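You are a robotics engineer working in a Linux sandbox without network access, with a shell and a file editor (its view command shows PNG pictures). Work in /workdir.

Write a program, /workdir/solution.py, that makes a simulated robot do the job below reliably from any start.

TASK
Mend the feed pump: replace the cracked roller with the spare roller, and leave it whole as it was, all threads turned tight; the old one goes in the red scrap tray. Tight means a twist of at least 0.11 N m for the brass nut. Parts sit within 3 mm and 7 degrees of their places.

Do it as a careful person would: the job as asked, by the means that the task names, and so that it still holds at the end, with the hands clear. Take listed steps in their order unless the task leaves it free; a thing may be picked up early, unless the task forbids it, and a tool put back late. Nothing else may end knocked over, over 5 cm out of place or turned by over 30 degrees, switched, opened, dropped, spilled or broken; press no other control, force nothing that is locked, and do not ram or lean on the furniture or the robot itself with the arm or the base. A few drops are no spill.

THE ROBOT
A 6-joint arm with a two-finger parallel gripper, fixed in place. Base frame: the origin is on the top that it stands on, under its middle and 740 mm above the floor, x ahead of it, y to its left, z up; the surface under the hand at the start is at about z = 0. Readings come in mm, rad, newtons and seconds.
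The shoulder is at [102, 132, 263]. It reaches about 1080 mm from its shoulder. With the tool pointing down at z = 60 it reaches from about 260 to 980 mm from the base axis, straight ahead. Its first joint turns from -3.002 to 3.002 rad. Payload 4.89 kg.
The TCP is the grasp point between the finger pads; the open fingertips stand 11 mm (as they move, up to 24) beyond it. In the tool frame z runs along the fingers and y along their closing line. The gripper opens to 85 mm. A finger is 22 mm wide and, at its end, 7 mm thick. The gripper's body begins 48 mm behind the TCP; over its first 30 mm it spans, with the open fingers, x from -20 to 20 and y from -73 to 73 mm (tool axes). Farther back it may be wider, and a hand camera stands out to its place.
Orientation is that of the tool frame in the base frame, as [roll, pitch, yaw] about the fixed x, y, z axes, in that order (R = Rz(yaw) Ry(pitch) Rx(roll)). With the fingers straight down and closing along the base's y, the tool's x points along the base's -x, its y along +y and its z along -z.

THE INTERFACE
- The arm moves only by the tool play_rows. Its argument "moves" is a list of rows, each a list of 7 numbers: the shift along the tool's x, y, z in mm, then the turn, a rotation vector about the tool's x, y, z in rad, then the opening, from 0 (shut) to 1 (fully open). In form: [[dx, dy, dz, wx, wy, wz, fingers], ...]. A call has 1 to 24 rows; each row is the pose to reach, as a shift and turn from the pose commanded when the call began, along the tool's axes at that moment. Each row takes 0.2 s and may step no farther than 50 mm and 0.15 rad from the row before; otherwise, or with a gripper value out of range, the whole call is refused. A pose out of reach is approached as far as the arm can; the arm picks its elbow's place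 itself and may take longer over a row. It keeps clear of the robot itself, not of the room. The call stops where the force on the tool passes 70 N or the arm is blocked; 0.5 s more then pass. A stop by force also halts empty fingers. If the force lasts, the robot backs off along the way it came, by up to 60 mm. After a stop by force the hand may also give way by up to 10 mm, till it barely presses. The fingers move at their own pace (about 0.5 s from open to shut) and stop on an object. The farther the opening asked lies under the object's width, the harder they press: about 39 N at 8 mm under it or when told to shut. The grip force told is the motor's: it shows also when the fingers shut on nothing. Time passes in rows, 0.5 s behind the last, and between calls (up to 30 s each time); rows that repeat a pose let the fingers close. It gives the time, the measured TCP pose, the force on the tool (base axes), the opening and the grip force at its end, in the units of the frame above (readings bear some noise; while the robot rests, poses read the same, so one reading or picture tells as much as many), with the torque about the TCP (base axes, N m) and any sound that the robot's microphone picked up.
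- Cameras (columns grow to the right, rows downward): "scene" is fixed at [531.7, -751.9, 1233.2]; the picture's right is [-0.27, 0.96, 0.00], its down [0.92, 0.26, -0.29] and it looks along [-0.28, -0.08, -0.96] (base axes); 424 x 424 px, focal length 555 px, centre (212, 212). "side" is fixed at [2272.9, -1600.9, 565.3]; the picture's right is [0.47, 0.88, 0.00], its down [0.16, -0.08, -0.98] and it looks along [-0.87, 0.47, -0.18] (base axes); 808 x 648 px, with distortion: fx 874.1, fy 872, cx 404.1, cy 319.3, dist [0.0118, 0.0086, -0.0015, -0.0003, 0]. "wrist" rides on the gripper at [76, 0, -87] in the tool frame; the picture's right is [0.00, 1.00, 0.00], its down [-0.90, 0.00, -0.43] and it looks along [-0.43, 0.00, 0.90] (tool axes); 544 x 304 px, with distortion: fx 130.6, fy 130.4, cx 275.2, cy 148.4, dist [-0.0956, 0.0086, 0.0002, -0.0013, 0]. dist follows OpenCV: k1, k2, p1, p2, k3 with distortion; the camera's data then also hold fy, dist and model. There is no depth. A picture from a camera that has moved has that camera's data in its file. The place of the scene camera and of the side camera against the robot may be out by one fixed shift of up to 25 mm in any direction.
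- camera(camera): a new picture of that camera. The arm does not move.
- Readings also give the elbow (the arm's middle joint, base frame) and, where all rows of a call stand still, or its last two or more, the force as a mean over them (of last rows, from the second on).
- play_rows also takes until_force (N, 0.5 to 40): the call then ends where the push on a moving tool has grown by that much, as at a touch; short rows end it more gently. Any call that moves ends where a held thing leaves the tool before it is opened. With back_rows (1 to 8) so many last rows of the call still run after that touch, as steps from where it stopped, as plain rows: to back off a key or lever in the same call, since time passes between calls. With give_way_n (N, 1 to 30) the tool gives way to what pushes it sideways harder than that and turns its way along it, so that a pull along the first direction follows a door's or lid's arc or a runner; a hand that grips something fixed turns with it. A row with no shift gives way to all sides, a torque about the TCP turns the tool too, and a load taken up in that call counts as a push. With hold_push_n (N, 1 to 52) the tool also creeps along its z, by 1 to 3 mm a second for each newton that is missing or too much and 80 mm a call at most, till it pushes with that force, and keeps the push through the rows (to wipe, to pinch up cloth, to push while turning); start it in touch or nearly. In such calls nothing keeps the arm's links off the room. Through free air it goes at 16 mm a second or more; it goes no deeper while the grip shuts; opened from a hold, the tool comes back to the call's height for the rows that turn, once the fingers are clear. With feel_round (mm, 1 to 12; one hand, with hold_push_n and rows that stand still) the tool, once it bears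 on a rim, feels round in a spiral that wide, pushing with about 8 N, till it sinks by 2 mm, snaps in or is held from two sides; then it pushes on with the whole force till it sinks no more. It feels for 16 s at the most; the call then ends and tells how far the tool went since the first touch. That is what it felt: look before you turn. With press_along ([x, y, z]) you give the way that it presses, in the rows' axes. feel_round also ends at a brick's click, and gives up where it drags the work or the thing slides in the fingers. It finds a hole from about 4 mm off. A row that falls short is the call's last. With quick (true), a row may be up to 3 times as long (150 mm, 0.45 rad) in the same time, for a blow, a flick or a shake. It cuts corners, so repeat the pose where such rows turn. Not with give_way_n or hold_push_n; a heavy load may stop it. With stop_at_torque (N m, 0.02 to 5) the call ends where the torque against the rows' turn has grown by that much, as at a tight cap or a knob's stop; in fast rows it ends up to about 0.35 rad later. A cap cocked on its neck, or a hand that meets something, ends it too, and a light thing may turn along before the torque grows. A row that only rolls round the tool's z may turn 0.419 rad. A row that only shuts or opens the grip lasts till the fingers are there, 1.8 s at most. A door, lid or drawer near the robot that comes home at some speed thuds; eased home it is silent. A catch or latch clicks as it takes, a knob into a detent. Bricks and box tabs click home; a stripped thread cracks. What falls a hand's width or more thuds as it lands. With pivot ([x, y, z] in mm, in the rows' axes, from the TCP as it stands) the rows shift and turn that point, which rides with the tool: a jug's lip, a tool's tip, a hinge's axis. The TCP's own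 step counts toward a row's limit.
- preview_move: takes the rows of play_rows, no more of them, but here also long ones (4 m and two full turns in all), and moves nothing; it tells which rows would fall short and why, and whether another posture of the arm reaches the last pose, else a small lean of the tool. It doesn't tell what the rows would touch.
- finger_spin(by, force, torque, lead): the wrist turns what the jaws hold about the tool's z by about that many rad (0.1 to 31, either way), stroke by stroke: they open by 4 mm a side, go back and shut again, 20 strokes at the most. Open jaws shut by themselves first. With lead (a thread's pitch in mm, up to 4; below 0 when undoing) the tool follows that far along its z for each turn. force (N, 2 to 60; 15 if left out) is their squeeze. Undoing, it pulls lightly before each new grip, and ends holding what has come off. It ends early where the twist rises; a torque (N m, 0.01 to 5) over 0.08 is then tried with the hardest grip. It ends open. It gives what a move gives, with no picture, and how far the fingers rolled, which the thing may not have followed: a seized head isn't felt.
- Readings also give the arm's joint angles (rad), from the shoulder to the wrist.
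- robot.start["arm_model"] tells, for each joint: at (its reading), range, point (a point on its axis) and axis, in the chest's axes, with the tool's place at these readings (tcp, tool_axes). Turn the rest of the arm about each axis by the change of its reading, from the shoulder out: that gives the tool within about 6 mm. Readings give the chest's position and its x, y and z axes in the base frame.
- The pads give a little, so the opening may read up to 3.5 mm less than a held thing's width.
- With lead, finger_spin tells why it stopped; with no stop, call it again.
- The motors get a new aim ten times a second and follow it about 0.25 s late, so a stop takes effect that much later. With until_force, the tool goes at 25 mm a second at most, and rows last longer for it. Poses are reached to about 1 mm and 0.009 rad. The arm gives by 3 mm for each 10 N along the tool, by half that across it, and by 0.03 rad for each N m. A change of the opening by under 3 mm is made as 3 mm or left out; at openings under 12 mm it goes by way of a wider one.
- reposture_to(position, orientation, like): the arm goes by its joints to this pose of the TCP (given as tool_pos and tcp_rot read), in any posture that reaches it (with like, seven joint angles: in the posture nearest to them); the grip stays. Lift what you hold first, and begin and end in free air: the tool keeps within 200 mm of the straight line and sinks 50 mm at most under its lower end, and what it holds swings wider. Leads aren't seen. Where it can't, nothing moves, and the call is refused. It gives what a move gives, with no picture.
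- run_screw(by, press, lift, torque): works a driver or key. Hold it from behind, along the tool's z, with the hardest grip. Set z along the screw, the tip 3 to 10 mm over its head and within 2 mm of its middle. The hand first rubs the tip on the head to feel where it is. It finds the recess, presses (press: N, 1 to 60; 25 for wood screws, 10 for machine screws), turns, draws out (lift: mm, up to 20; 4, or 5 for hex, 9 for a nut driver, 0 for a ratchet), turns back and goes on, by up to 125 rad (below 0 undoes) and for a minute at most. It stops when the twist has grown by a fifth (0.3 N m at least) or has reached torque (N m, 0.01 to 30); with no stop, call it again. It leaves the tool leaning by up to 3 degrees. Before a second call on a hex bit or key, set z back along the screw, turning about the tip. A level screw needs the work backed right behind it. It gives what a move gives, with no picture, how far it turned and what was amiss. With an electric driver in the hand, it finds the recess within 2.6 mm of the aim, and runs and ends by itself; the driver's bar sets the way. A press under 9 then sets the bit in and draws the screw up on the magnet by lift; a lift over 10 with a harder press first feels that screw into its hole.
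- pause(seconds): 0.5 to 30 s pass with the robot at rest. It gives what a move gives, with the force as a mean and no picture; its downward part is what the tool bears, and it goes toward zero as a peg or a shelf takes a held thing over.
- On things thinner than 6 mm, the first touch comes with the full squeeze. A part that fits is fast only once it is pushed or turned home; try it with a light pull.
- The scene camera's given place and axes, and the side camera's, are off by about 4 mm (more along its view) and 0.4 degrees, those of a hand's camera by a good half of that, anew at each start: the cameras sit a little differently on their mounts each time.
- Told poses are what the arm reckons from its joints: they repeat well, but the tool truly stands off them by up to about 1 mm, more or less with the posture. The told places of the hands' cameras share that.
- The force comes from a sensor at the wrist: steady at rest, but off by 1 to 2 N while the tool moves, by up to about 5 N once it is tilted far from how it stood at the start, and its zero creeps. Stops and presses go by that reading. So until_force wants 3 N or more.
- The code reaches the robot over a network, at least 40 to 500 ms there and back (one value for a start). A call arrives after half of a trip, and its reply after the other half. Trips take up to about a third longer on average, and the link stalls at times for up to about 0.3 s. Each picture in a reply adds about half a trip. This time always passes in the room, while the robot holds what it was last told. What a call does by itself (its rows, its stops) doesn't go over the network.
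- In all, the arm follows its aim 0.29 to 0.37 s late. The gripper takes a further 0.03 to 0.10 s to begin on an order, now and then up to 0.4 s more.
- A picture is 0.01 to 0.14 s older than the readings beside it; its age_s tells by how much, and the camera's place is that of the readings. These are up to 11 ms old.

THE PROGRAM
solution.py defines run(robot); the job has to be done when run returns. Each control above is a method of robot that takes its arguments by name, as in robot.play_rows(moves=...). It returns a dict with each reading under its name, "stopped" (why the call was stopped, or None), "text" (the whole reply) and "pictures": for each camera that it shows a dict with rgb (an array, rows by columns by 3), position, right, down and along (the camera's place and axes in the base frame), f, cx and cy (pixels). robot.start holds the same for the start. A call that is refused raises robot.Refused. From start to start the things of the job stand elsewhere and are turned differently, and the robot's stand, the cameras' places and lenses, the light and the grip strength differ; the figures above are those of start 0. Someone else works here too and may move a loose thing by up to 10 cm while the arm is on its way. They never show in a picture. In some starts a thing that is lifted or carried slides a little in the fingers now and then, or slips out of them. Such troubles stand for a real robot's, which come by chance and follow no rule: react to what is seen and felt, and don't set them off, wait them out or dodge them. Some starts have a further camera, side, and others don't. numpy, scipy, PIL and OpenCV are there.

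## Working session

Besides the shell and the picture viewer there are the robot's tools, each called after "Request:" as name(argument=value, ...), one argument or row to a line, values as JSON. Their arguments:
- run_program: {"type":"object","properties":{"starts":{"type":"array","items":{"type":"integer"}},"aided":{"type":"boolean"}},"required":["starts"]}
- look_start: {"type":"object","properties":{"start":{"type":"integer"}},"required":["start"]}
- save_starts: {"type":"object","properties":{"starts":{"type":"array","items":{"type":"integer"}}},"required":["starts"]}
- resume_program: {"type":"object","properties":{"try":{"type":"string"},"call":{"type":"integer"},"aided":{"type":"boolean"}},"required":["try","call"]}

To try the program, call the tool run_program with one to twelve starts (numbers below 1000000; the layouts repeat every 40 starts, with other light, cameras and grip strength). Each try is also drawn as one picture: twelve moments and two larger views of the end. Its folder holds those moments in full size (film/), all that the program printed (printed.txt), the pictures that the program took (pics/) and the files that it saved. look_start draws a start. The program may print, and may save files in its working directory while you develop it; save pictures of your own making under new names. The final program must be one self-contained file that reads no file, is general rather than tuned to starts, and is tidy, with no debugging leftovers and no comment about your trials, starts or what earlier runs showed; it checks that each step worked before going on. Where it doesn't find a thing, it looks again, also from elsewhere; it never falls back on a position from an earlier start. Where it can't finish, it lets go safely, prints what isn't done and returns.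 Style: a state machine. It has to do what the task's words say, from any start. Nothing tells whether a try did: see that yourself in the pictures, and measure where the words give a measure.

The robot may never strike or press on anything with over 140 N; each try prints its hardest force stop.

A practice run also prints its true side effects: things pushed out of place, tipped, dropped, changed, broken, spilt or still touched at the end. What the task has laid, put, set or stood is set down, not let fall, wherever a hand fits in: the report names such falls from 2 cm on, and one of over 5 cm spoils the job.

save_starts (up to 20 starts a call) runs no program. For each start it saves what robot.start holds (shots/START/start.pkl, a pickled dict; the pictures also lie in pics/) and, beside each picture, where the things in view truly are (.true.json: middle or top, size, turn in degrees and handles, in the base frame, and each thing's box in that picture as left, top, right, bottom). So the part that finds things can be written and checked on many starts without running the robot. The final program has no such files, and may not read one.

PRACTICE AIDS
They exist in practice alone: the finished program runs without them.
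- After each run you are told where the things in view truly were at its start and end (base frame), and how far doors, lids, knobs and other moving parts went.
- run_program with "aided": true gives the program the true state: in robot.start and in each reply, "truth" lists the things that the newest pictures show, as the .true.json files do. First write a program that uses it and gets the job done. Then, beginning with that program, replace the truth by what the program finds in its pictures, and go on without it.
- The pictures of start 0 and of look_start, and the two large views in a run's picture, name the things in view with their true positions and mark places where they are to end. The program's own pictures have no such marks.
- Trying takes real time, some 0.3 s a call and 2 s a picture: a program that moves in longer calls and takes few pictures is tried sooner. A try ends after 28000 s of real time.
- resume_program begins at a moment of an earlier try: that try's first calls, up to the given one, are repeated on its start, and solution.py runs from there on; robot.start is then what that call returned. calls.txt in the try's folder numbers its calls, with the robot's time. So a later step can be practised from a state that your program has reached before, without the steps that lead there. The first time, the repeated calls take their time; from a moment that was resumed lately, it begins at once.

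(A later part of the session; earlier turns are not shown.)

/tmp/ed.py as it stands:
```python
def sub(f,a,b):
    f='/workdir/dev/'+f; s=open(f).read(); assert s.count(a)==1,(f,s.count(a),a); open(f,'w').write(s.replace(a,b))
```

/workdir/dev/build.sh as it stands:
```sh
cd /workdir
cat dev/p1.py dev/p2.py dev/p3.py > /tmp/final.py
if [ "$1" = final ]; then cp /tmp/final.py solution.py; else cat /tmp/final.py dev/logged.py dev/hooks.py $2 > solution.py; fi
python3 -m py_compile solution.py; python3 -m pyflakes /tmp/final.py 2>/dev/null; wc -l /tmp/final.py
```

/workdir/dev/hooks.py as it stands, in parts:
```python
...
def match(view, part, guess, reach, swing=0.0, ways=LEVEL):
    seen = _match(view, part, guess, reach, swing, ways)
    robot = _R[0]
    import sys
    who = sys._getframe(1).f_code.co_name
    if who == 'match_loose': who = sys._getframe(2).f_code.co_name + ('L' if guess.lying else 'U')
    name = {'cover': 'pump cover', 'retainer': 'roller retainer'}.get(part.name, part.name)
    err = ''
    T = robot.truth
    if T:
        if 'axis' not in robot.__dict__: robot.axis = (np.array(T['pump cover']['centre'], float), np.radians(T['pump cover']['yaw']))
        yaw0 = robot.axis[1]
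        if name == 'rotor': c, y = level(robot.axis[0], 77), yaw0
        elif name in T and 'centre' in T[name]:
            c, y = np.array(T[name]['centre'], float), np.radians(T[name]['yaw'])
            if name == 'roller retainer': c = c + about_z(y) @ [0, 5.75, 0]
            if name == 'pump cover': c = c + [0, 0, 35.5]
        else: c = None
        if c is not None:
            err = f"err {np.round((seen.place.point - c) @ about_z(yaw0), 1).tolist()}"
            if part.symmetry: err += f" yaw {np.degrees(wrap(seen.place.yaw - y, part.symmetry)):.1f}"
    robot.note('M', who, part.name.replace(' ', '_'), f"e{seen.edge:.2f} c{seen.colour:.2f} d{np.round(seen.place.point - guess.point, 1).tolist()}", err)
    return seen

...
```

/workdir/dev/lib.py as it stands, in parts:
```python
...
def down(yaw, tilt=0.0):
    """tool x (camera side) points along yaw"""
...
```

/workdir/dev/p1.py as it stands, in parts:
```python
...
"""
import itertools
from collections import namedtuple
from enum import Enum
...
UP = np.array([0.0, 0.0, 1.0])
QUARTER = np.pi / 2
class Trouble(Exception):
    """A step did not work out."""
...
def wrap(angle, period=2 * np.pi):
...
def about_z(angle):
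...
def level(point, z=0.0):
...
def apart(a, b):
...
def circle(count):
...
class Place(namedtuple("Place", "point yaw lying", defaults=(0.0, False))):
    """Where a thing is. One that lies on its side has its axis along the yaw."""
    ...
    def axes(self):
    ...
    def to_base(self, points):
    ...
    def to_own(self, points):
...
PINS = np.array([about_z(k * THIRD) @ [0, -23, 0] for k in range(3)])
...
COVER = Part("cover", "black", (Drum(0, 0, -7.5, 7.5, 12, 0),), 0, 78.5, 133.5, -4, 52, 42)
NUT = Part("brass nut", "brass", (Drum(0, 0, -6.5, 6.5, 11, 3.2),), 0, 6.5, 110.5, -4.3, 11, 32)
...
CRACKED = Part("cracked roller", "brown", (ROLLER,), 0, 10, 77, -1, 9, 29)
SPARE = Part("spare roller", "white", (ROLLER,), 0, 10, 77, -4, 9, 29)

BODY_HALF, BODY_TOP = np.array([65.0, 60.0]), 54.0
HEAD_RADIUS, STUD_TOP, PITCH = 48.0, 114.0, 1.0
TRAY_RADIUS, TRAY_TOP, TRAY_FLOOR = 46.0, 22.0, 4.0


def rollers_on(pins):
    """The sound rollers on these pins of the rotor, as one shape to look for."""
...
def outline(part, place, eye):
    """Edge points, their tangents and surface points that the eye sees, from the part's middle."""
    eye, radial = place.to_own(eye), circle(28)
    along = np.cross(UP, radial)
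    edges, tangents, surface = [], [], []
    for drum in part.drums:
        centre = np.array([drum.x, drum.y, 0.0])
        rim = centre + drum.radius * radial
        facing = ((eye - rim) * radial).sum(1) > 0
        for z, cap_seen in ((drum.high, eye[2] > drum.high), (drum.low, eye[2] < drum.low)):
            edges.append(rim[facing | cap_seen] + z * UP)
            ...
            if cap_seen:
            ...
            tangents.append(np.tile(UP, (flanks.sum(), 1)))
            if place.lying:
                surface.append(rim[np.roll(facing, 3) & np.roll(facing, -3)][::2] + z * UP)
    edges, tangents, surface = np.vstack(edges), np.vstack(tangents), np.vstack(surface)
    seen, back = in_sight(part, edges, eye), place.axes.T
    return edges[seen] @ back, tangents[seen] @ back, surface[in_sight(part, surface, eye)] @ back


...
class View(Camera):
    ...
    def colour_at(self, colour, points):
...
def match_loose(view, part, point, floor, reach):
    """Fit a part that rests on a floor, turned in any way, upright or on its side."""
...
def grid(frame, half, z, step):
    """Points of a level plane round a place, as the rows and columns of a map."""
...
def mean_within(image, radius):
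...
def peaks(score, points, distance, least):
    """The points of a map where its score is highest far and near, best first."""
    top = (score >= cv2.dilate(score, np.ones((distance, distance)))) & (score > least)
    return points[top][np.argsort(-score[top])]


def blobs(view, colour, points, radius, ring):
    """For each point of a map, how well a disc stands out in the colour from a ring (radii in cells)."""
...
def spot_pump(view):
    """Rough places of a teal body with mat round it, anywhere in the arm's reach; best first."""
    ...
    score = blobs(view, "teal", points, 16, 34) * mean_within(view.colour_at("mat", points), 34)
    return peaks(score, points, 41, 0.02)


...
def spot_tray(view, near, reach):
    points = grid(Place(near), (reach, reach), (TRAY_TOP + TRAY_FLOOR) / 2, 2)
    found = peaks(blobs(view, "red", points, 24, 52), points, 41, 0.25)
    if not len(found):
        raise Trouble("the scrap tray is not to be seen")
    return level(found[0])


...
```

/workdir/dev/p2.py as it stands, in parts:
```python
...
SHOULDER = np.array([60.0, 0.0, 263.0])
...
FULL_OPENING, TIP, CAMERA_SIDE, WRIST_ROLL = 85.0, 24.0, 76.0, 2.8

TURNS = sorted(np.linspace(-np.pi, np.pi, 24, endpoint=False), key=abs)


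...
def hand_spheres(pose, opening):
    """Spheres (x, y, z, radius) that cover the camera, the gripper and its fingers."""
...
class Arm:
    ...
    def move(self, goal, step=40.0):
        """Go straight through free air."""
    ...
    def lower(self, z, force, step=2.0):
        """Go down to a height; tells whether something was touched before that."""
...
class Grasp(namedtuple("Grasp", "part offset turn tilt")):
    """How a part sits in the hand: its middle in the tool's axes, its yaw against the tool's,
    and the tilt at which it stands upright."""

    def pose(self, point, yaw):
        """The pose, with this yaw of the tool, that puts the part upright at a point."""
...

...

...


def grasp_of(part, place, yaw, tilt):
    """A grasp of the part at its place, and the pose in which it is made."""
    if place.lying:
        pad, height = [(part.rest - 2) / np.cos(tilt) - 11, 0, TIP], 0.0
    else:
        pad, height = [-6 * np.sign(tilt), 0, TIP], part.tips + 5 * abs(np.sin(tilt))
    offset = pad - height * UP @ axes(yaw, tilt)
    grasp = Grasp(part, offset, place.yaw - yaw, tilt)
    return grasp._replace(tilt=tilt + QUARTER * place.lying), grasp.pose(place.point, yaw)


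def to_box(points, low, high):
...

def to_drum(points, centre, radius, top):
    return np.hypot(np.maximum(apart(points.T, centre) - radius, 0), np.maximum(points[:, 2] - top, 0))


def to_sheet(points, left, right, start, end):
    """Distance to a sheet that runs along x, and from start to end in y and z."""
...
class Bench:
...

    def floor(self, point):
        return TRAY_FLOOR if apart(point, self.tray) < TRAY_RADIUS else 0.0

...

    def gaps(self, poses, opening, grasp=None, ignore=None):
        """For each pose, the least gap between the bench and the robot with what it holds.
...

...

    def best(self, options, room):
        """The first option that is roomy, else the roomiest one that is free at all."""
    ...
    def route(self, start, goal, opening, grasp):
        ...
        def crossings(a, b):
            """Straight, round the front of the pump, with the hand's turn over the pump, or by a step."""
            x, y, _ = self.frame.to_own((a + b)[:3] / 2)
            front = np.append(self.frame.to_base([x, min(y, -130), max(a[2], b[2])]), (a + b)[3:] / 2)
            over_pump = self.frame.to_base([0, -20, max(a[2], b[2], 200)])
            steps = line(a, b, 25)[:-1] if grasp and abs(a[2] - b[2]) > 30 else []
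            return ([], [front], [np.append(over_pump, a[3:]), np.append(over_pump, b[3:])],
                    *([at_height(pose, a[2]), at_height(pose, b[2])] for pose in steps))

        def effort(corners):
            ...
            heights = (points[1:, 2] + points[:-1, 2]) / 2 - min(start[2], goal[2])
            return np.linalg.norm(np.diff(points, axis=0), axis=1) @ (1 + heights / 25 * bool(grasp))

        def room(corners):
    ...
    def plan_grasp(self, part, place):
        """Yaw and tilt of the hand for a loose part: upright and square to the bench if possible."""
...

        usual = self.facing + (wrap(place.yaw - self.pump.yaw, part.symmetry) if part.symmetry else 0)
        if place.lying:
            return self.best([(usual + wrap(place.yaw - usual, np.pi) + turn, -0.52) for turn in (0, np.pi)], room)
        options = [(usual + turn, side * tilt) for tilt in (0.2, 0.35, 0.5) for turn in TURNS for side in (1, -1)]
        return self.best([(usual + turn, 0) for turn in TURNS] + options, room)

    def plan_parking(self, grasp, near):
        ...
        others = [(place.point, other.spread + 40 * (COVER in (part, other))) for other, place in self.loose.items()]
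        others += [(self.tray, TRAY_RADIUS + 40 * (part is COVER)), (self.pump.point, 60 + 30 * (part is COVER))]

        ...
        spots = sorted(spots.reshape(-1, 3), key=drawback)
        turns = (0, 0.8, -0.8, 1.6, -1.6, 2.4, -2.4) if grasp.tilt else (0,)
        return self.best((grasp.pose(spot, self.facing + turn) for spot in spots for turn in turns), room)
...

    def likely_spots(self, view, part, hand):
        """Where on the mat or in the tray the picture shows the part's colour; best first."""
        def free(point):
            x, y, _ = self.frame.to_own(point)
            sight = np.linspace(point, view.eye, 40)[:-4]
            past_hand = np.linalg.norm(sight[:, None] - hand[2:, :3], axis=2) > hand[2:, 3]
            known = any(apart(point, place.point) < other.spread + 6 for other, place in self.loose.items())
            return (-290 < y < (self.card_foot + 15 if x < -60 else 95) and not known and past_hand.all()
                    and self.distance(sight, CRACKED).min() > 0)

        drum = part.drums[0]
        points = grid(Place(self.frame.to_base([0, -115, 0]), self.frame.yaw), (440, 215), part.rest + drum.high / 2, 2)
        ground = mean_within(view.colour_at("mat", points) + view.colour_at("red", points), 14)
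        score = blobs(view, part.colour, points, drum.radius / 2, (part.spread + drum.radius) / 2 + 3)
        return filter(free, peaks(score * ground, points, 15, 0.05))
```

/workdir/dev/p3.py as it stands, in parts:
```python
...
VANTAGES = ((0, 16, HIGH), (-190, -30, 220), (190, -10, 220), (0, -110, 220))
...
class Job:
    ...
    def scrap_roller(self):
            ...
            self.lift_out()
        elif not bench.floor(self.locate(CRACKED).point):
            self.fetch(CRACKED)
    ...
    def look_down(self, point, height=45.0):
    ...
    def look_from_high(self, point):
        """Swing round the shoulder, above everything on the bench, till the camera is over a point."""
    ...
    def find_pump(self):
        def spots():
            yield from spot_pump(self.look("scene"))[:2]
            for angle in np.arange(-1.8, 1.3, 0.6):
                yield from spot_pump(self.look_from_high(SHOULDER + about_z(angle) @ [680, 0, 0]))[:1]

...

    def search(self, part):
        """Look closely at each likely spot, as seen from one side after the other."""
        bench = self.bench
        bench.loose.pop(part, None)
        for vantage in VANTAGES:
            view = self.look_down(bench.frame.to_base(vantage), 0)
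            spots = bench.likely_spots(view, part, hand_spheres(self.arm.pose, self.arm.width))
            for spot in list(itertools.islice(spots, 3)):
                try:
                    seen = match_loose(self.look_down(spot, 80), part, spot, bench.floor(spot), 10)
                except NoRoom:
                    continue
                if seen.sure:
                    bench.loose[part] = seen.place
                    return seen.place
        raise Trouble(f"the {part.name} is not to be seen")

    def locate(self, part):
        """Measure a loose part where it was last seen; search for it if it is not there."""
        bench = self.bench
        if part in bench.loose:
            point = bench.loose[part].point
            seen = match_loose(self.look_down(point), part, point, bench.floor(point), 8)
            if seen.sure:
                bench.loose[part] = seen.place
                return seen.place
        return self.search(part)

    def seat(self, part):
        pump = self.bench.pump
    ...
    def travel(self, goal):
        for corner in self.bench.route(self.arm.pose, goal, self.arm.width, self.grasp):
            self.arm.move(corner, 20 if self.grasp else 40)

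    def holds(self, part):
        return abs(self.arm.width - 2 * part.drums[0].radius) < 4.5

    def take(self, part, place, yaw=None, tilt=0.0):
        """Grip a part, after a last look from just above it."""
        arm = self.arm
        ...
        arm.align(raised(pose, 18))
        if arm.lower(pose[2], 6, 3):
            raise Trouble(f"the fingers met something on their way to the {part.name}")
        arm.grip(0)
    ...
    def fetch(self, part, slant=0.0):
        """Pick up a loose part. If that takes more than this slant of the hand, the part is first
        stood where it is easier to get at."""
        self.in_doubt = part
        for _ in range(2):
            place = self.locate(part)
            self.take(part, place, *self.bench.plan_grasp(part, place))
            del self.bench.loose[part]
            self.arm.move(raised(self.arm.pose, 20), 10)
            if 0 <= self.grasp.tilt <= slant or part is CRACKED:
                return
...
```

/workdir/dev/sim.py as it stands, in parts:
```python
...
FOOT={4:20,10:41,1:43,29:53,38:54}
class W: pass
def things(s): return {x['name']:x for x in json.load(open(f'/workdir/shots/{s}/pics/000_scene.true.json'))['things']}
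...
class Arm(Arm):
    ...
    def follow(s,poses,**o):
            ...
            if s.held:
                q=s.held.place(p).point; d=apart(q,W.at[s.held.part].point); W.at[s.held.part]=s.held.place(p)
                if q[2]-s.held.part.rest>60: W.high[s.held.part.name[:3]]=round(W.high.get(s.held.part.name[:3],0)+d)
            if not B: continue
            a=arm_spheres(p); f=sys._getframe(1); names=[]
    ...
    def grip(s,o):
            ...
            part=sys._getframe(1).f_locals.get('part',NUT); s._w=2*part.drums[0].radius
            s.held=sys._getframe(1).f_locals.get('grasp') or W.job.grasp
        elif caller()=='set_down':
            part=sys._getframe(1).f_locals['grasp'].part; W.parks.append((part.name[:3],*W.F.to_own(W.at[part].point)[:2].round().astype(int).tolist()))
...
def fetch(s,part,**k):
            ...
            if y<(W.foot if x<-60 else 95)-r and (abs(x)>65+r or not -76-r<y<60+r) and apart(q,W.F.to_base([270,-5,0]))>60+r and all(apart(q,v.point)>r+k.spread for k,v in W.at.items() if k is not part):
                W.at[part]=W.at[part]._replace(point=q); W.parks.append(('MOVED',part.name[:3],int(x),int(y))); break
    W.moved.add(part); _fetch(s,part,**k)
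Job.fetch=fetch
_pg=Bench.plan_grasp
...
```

View /tmp/a.png

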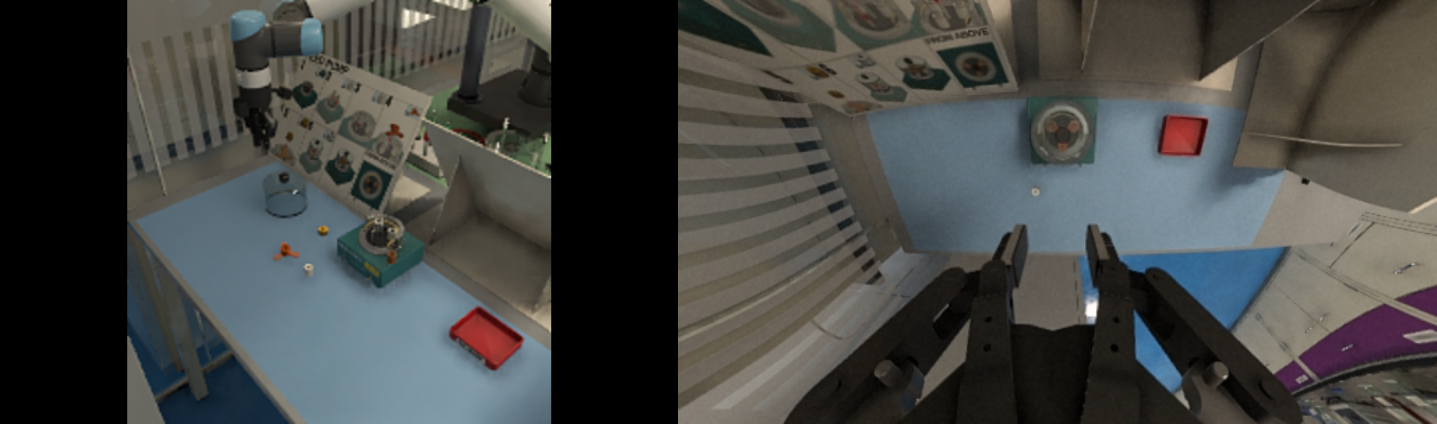

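```bash
cd /workdir; python3 - <<'E'
exec(open('/tmp/ed.py').read())
sub('p1.py','''BODY_HALF, BODY_TOP = np.array([65.0, 60.0]), 54.0
HEAD_RADIUS, STUD_TOP, PITCH = 48.0, 114.0, 1.0
''','''BODY_HALF, BODY_TOP = np.array([65.0, 60.0]), 54.0
HEAD_RADIUS, ROTOR_TOP, STUD_TOP, PITCH = 44.0, 67.0, 114.0, 1.0
# What stands up from the body, as (x, y, radius, top): rotor, stud, pins and the tube's track.
HEAD = ((0, 0, HEAD_RADIUS, ROTOR_TOP), (0, 0, 11, STUD_TOP + 3), *((x, y, 9, 94) for x, y, _ in PINS),
        *((x, y, 7, 88) for x, y, _ in 38 * circle(20)[:11]))
''')
sub('p2.py','''def to_drum(points, centre, radius, top):
    return np.hypot(np.maximum(apart(points.T, centre) - radius, 0), np.maximum(points[:, 2] - top, 0))
''','''def to_drums(points, drums):
    """Distance to the nearest of some standing drums (x, y, radius, top)."""
    x, y, radius, top = np.reshape(drums, (-1, 4)).T[..., None]
    beside, above = apart(points.T, (x, y)) - radius, points[:, 2] - top
    return np.hypot(np.maximum(beside, 0), np.maximum(above, 0)).min(0, initial=np.inf)
''')
s=open('dev/p2.py').read()
a=s.index('    def floor('); b=s.index('    def gaps(')
s=s[:a]+'''    def in_tray(self, point):
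        return apart(point, self.tray) < TRAY_RADIUS

    def floor(self, point):
        """Height of what a loose part rests on there."""
        if apart(point, self.pump.point) < HEAD_RADIUS - 8:
            return ROTOR_TOP
        if (abs(self.pump.to_own(point)[:2]) < BODY_HALF).all():
            return BODY_TOP
        return TRAY_FLOOR if self.in_tray(point) else 0.0

    def distance(self, points, ignore=None):
        """How far the points are from the cards, the wall, the pump, the tray and the loose parts."""
        own, at_pump, foot = self.frame.to_own(points), self.pump.to_own(points), self.card_foot
        drums = [(*place.point[:2], part.spread, place.point[2] + 10)
                 for part, place in self.loose.items() if part is not ignore]
        if self.tray is not None and ignore is not CRACKED:
            drums.append((*self.tray[:2], TRAY_RADIUS + 18, TRAY_TOP))
        if COVER in self.fitted:
            drums.append((*self.pump.point[:2], COVER.spread, COVER.seat + 8))
        return np.min([to_sheet(own, -520, -60, (foot - 4, 0), (foot + 148, 264)),
                       to_sheet(own, -520, -60, (foot + 148, 264), (foot + 170, 264)),
                       to_sheet(own, -45, 378, (100, 0), (139, 264)),
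                       to_sheet(own, -45, 378, (139, 264), (296, 0)),
                       to_box(own, [435, -70, 0], [700, 300, 265]),
                       own[:, 0] + 525,
                       to_box(at_pump, [*-BODY_HALF, 0], [*BODY_HALF, BODY_TOP]),
                       to_box(at_pump, [-50, -76, 0], [50, 0, 42]),
                       to_drums(at_pump, HEAD), to_drums(points, drums)], axis=0)

'''+s[b:]
a=s.index('    def likely_spots(')
s=s[:a]+'''    def likely_spots(self, view, part, hand):
        """Where on the mat, in the tray or on the pump the picture shows the part's colour; best first."""
        def free(point):
            x, y, _ = self.frame.to_own(point)
            sight = np.linspace(point, view.eye, 40)[1:-4]
            past_hand = np.linalg.norm(sight[:, None] - hand[2:, :3], axis=2) > hand[2:, 3]
            known = any(apart(point, place.point) < other.spread + 6 for other, place in self.loose.items())
            return (y < (self.card_foot + 15 if x < -60 else 95) and not known and past_hand.all()
                    and self.distance(sight, CRACKED).min() > 0)

        drum, found = part.drums[0], []
        radii, height = (drum.radius / 2, (part.spread + drum.radius) / 2 + 3), part.rest + drum.high / 2
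        mat = grid(Place(self.frame.to_base([0, -95, 0]), self.frame.yaw), (410, 195), height, 2)
        ground = mean_within(view.colour_at("mat", mat) + view.colour_at("red", mat), 14)
        for points, weight in ((mat, ground), (grid(self.pump, BODY_HALF, BODY_TOP + 6 + height, 2), 0.6)):
            found += peaks(blobs(view, part.colour, points, *radii) * weight, points, 15, 0.05)
        return [point for _, point in sorted(found, key=lambda peak: -peak[0]) if free(point)]
'''
open('dev/p2.py','w').write(s)
sub('p1.py','''    """The points of a map where its score is highest far and near, best first."""
    top = (score >= cv2.dilate(score, np.ones((distance, distance)))) & (score > least)
    return points[top][np.argsort(-score[top])]
''','''    """Score and point wherever a map's score is the highest within a distance; best first."""
    top = (score >= cv2.dilate(score, np.ones((distance, distance)))) & (score > least)
    return sorted(zip(score[top], points[top]), key=lambda peak: -peak[0])
''')
sub('p1.py','    return peaks(score, points, 41, 0.02)','    return [point for _, point in peaks(score, points, 41, 0.02)]')
sub('p1.py','''    found = peaks(blobs(view, "red", points, 24, 52), points, 41, 0.25)
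    if not len(found):
        raise Trouble("the scrap tray is not to be seen")
    return level(found[0])
''','''    for _, point in peaks(blobs(view, "red", points, 24, 52), points, 41, 0.25):
        return level(point)
    raise Trouble("the scrap tray is not to be seen")
''')
sub('p2.py','''    and the tilt at which it stands upright."""''','''    and the tilt at which it is to be set down."""''')
sub('p2.py','''    """A grasp of the part at its place, and the pose in which it is made."""
    if place.lying:
        pad, height = [(part.rest - 2) / np.cos(tilt) - 11, 0, TIP], 0.0
    else:
        pad, height = [-6 * np.sign(tilt), 0, TIP], part.tips + 5 * abs(np.sin(tilt))
    offset = pad - height * UP @ axes(yaw, tilt)
    grasp = Grasp(part, offset, place.yaw - yaw, tilt)
    return grasp._replace(tilt=tilt + QUARTER * place.lying), grasp.pose(place.point, yaw)
''','''    """A grasp of the part at its place, and the pose in which it is made. A lying part is taken
    with the hand leaning one way and set down with it leaning the other way, so it tips upright."""
    if place.lying:
        grasp = Grasp(part, np.array([0, 0, TIP - 2]), 0.0, tilt)
        return grasp._replace(tilt=RIGHTING_TILT), grasp.pose(place.point, yaw)
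    pad, height = [-6 * np.sign(tilt), 0, TIP], part.tips + 5 * abs(np.sin(tilt))
    grasp = Grasp(part, pad - height * UP @ axes(yaw, tilt), place.yaw - yaw, tilt)
    return grasp, grasp.pose(place.point, yaw)
''')
sub('p2.py','''TURNS = sorted(np.linspace(-np.pi, np.pi, 24, endpoint=False), key=abs)
''','''TURNS, RIGHTING_TILT = sorted(np.linspace(-np.pi, np.pi, 24, endpoint=False), key=abs), 0.6
''')
sub('p2.py','''        usual = self.facing + (wrap(place.yaw - self.pump.yaw, part.symmetry) if part.symmetry else 0)
        if place.lying:
            return self.best([(usual + wrap(place.yaw - usual, np.pi) + turn, -0.52) for turn in (0, np.pi)], room)
''','''        if place.lying:
            by_sides = [(turn, tilt) for tilt in (-0.6, -0.5, -0.4, -0.2, 0, 0.2, 0.4) for turn in (0, np.pi)]
            by_ends = [(turn, tilt) for tilt in (0, 0.2, -0.2, 0.4, -0.4) for turn in (QUARTER, -QUARTER)]
            return self.best([(place.yaw + turn, tilt) for turn, tilt in by_sides + by_ends], room)
        usual = self.facing + (wrap(place.yaw - self.pump.yaw, part.symmetry) if part.symmetry else 0)
''')
sub('p2.py','turns = (0, 0.8, -0.8, 1.6, -1.6, 2.4, -2.4) if','turns = (0.6, -0.6, 1.2, -1.2, 2.4, -2.4) if')
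sub('p3.py','elif not bench.floor(self.locate(CRACKED).point):','elif not bench.in_tray(self.locate(CRACKED).point):')
sub('p3.py','if not bench.floor(self.locate(CRACKED).point):','if not bench.in_tray(self.locate(CRACKED).point):')
sub('p3.py','''            for angle in np.arange(-1.8, 1.3, 0.6):
                yield from spot_pump(self.look_from_high(SHOULDER + about_z(angle) @ [680, 0, 0]))[:1]''','''            for angle in (0, -0.5, -1.0, 0.5):
                yield from spot_pump(self.look_from_high(SHOULDER + about_z(angle) @ [480, 0, 0]))[:1]''')
s=open('dev/p3.py').read()
a=s.index('    def search('); b=s.index('    def locate(')
s=s[:a]+'''    def search(self, part):
        """Look closely at each likely spot, as seen from one side after the other."""
        bench, tried = self.bench, []
        bench.loose.pop(part, None)
        for vantage in VANTAGES:
            view = self.look_down(bench.frame.to_base(vantage), 0)
            spots = bench.likely_spots(view, part, hand_spheres(self.arm.pose, self.arm.width))
            for spot in [spot for spot in spots if all(apart(spot, other) > 6 for other in tried)][:4]:
                tried.append(spot)
                with contextlib.suppress(NoRoom):
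                    if self.measure(part, spot, 80, 12):
                        return bench.loose[part]
        raise Trouble(f"the {part.name} is not to be seen")

    def measure(self, part, point, height, reach):
        """Look down on a point from a height; tells whether the part is there, and notes its place."""
        seen = match_loose(self.look_down(point, height), part, point, self.bench.floor(point), reach)
        if seen.sure:
            self.bench.loose[part] = seen.place
        return seen.sure

    def locate(self, part):
        """Measure a loose part where it was last seen; search for it if it is not there."""
        loose = self.bench.loose
        return loose[part] if part in loose and self.measure(part, loose[part].point, 45, 8) else self.search(part)

'''+s[s.index('    def seat('):]
open('dev/p3.py','w').write(s)
sub('p1.py','import itertools\n','import contextlib\nimport itertools\n')
sub('p3.py','self.arm.move(corner, 20 if self.grasp else 40)','self.arm.move(corner)')
sub('p3.py','return abs(self.arm.width - 2 * part.drums[0].radius) < 4.5','return not self.arm.opening and 9 < self.arm.width < 2 * part.drums[0].radius + 6')
sub('p3.py','''    def take(self, part, place, yaw=None, tilt=0.0):
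        """Grip a part, after a last look from just above it."""''','''    def take(self, part, place, yaw=None, tilt=0.0, slack=0.0):
        """Grip a part, after a last look from just above it; the fingers may end short by slack."""''')
sub('p3.py','''        if arm.lower(pose[2], 6, 3):
            raise''','''        if arm.lower(pose[2], 6, 3) and arm.pose[2] > pose[2] + slack:
            raise''')
sub('p3.py','''        """Pick up a loose part. If that takes more than this slant of the hand, the part is first
        stood where it is easier to get at."""
        self.in_doubt = part
        for _ in range(2):
            place = self.locate(part)
            self.take(part, place, *self.bench.plan_grasp(part, place))
''','''        """Pick up a loose part. If it lies on the pump, or takes more than this slant of the hand,
        it is first stood where it is easier to get at."""
        self.in_doubt = part
        for _ in range(4):
            place = self.locate(part)
            on_pump = self.bench.floor(place.point) >= BODY_TOP
            self.take(part, place, *self.bench.plan_grasp(part, place), slack=12 * on_pump)
''')
sub('p3.py','if 0 <= self.grasp.tilt <= slant or part is CRACKED:','if part is CRACKED or 0 <= self.grasp.tilt <= slant and not on_pump:')
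sub('hooks.py',"if who == 'match_loose': who = sys._getframe(2)","if who == 'match_loose': who = sys._getframe(3)")
# sim: lying parts
sub('sim.py',"q=s.held.place(p).point; d=apart(q,W.at[s.held.part].point); W.at[s.held.part]=s.held.place(p)","""q=s.held.place(p).point; d=apart(q,W.at[s.held.part].point); W.at[s.held.part]=s.held.place(p)
                ax=axes(*p[3:])@s.axis
                if abs(ax[2])<np.cos(0.66): W.at[s.held.part]=Place(q,np.arctan2(ax[1],ax[0]),True)""")
sub('sim.py',"or W.job.grasp\n","or W.job.grasp; s.axis=W.at[part].axes[:,2]@axes(*s.pose[3:])\n")
sub('sim.py',"W.at[part]=W.at[part]._replace(point=q); W.parks.append(('MOVED',part.name[:3],int(x),int(y))); break","""W.at[part]=W.at[part]._replace(point=q); W.parks.append(('MOVED',part.name[:3],int(x),int(y)))
                if LYING and part in (SPARE,NUT): W.at[part]=Place(level(q,part.spread),W.rng.uniform(0,3.14),True); W.parks.append(('L',round(wrap(W.at[part].yaw-W.F.yaw,np.pi),1)))
                break""")
sub('sim.py',"class W: pass","import os\nLYING=os.environ.get('LYING')\nclass W: pass")
E
sh dev/build.sh; python3 dev/sim.py 'range(40)' 0 '[0]' | cut -c1-250 & LYING=1 python3 dev/sim.py '[0,3,5,8,14,15,21,28,30,33]' 0.7 '[1]' v | sed 's/cra,260,-19 //' | cut -c1-420; wait
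```

```text
1212 /tmp/final.py
0/1 ok  2s [350, 175, 264, 279, 128] cov,-300,-40 bra,-40,-120 ret,40,-120 MOVED,ret,108,-79 ARM 11 HAND 14  
3/1 ok  2s [480, 261, 256, 294, 132] cov,-320,-40 bra,-140,-40 ret,140,-60 MOVED,spa,-232,-134 L,-1.2 Gspa,-2.8,-0.2 spa,-180,-100 Gspa,-1.9,-0.6 spa,-180,-100 MOVED,ret,145,13 Gret,-0.0,0.2 ret,140,-60 Gret,0.6,0 MOVED,cov,-292,-99 ARM 25 HAND 14  
5/1 ok  17s [280, 285, 256, 297, 573] cov,-300,-40 bra,-140,-40 ret,40,-120 MOVED,spa,-129,-152 L,0.6 Gspa,-0.9,-0.2 spa,160,-60 Gspa,1.9,-0.6 spa,160,-60 Gspa,-0.3,0.2 MOVED,bra,-166,-98 L,-1.4 Gbra,0.2,-0.2 bra,-160,-60 Gbra,-1.9,-0.6 bra,-160,-60 ARM 18 HAND 12  
8/1 ok  2s [321, 261, 313, 294, 84] cov,-300,-40 bra,-140,-40 ret,-80,-120 Gspa,0.0,0.35 MOVED,ret,-156,-104 MOVED,bra,-116,-88 L,1.1 Gbra,2.7,-0.4 bra,-140,-40 MOVED,cov,-249,-86 ARM 14 HAND 9  
14/1 ok  7s [280, 285, 308, 297, 140] cov,-300,-40 bra,-140,-40 ret,-80,-120 Gspa,1.0,0.35 MOVED,ret,-164,-110 MOVED,bra,-153,-110 L,-1.5 Gbra,0.0,-0.2 bra,-160,-60 Gbra,-1.9,-0.6 bra,-160,-60 ARM 12 HAND 12  
15/1 ok  2s [284, 263, 260, 294, 124] cov,-280,-40 bra,140,-80 ret,-100,-100 MOVED,ret,-156,-28 MOVED,bra,199,-135 L,-0.3 Gbra,-1.9,-0.6 bra,200,-80 MOVED,cov,-210,-61 ARM 25 HAND 14  
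21/1 FAIL ['route<travel<set_down', 'route<travel<set_down'] 114s [140, 116, 128, 279] cov,-300,-40 bra,-140,-40 ret,40,-120 MOVED,spa,-141,-175 L,-0.7 Gspa,2.5,0.2 ARM 11 HAND 14  
28/1 ok  4s [312, 252, 242, 291, 108] cov,220,-180 bra,100,-100 ret,20,-140 MOVED,spa,-204,19 L,0.5 Gspa,2.1,-0.4 spa,160,-80 MOVED,ret,-74,-157 MOVED,cov,172,-99 ARM 18 HAND 12  
30/1 ok  16s [280, 285, 280, 282, 627] cov,-300,-40 bra,-140,-40 ret,-100,-100 MOVED,spa,-6,-152 L,1.3 Gspa,-0.3,-0.2 spa,160,-60 Gspa,1.9,-0.6 spa,160,-60 Gspa,-0.3,0.2 MOVED,bra,-125,-87 L,1.3 Gbra,-0.3,-0.2 bra,-160,-60 Gbra,-1.9,-0.6 bra,-160,-60 ARM 18 HAND 12  
33/1 ok  7s [280, 261, 303, 282, 450] cov,-300,-40 bra,-140,-40 ret,-80,-120 Gspa,0.0,0.5 spa,-160,-80 MOVED,ret,-111,-173 Gret,0.0,-0.2 ret,-100,-120 ARM 20 HAND 11  
```

```bash
cd /workdir; python3 - <<'E'
exec(open('/tmp/ed.py').read())
sub('p2.py','''            """Straight, round the front of the pump, with the hand's turn over the pump, or by a step."""''','''            """Straight, round the front of the pump, with the hand's turn first or last, or by a step."""''')
sub('p2.py','''            over_pump = self.frame.to_base([0, -20, max(a[2], b[2], 200)])
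''','')
sub('p2.py','[np.append(over_pump, a[3:]), np.append(over_pump, b[3:])],','[np.append(a[:3], b[3:])], [np.append(b[:3], a[3:])],')
sub('p2.py','(self.pump.point, 60 + 30 * (part is COVER))','(self.pump.point, 85)')
sub('p2.py','''            return np.linalg.norm(np.diff(points, axis=0), axis=1) @ (1 + heights / 25 * bool(grasp))
''','''            return np.linalg.norm(np.diff(points, axis=0), axis=1) @ (1 + heights / 25 * bool(grasp)) + len(points)
''')
E
sh dev/build.sh; (LYING=1 timeout 500 python3 dev/sim.py 'range(0,40)' 0.4 '[1]' > /tmp/s1.txt &  timeout 500 python3 dev/sim.py 'range(40)' 0.4 '[2,3]' > /tmp/s2.txt; wait); cat /tmp/s1.txt /tmp/s2.txt | sed 's/cra,260,-19 //; s/\[[0-9, ]*\] cov/cov/' | cut -c1-330
```

```text
1211 /tmp/final.py
11/1 FAIL ['route<travel<take', 'route<travel<take'] 10s cov,-300,-40 bra,-140,-40 ret,-160,-140 MOVED,spa,-74,-223 L,0.3 Gspa,-2.8,0.4 Gspa,-2.8,0.4 Gspa,-2.8,0.4 Gspa,-2.8,0.4 Gspa,-2.8,0.4 ARM 20 HAND 14  
13/1 FAIL ['route<travel<set_down', 'route<travel<set_down'] 72s cov,-300,-40 bra,-140,-40 ret,-160,-140 MOVED,spa,-101,-193 L,-0.0 Gspa,-0.0,-0.2 spa,160,-60 ARM 8 HAND 14  
27/1 FAIL ['route<travel<set_down', 'route<travel<set_down'] 72s cov,-300,-40 bra,-140,-80 ret,-80,-140 MOVED,spa,-164,-102 L,-0.6 spa,160,-60 ARM 12 HAND 14  
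32/1 FAIL ['route<travel<set_down', 'route<travel<set_down'] 171s cov,-320,-40 bra,-140,-60 ret,160,-60 MOVED,spa,-177,-113 L,-1.2 Gspa,-2.7,-0.2 ARM 28 HAND 14  
30/2 FAIL ['plan_grasp<pg<fetch', 'plan_grasp<pg<fetch'] 2s cov,-300,-40 bra,-140,-40 ret,-120,-120 MOVED,spa,-147,-229 ARM 20 HAND 13 ('FAR', ('give_up', [-147, -149, 137], 0.0, 0.0)) 
19/3 ok  6s cov,-300,-40 bra,-140,-40 ret,-100,-120 MOVED,spa,106,42 Gspa,0.8,0.5 spa,140,-80 MOVED,ret,-103,-204 Gret,-0.3,-0.35 ret,-100,-140 Gret,-0.6,0 MOVED,cov,-263,-128 Gcov,0.0,-0.2 cov,-180,-40 ARM 5 ('fit_retainer/fetch/fetch/take/lower', [-103, -202, 36], -0.3, -0.35) HAND 14  
25/3 ok  3s cov,-300,-40 bra,-160,-40 ret,-80,-140 Gspa,1.3,0 MOVED,ret,-92,-220 Gret,0.0,-0.35 ret,-120,-120 Gret,-0.9,0 MOVED,bra,-102,7 Gbra,-1.3,0.2 bra,-140,-40 MOVED,cov,-271,-86 ARM -4 ('fit_retainer/fetch/fetch/take/lower', [-93, -218, 36], 0.0, -0.35) HAND 10  
```

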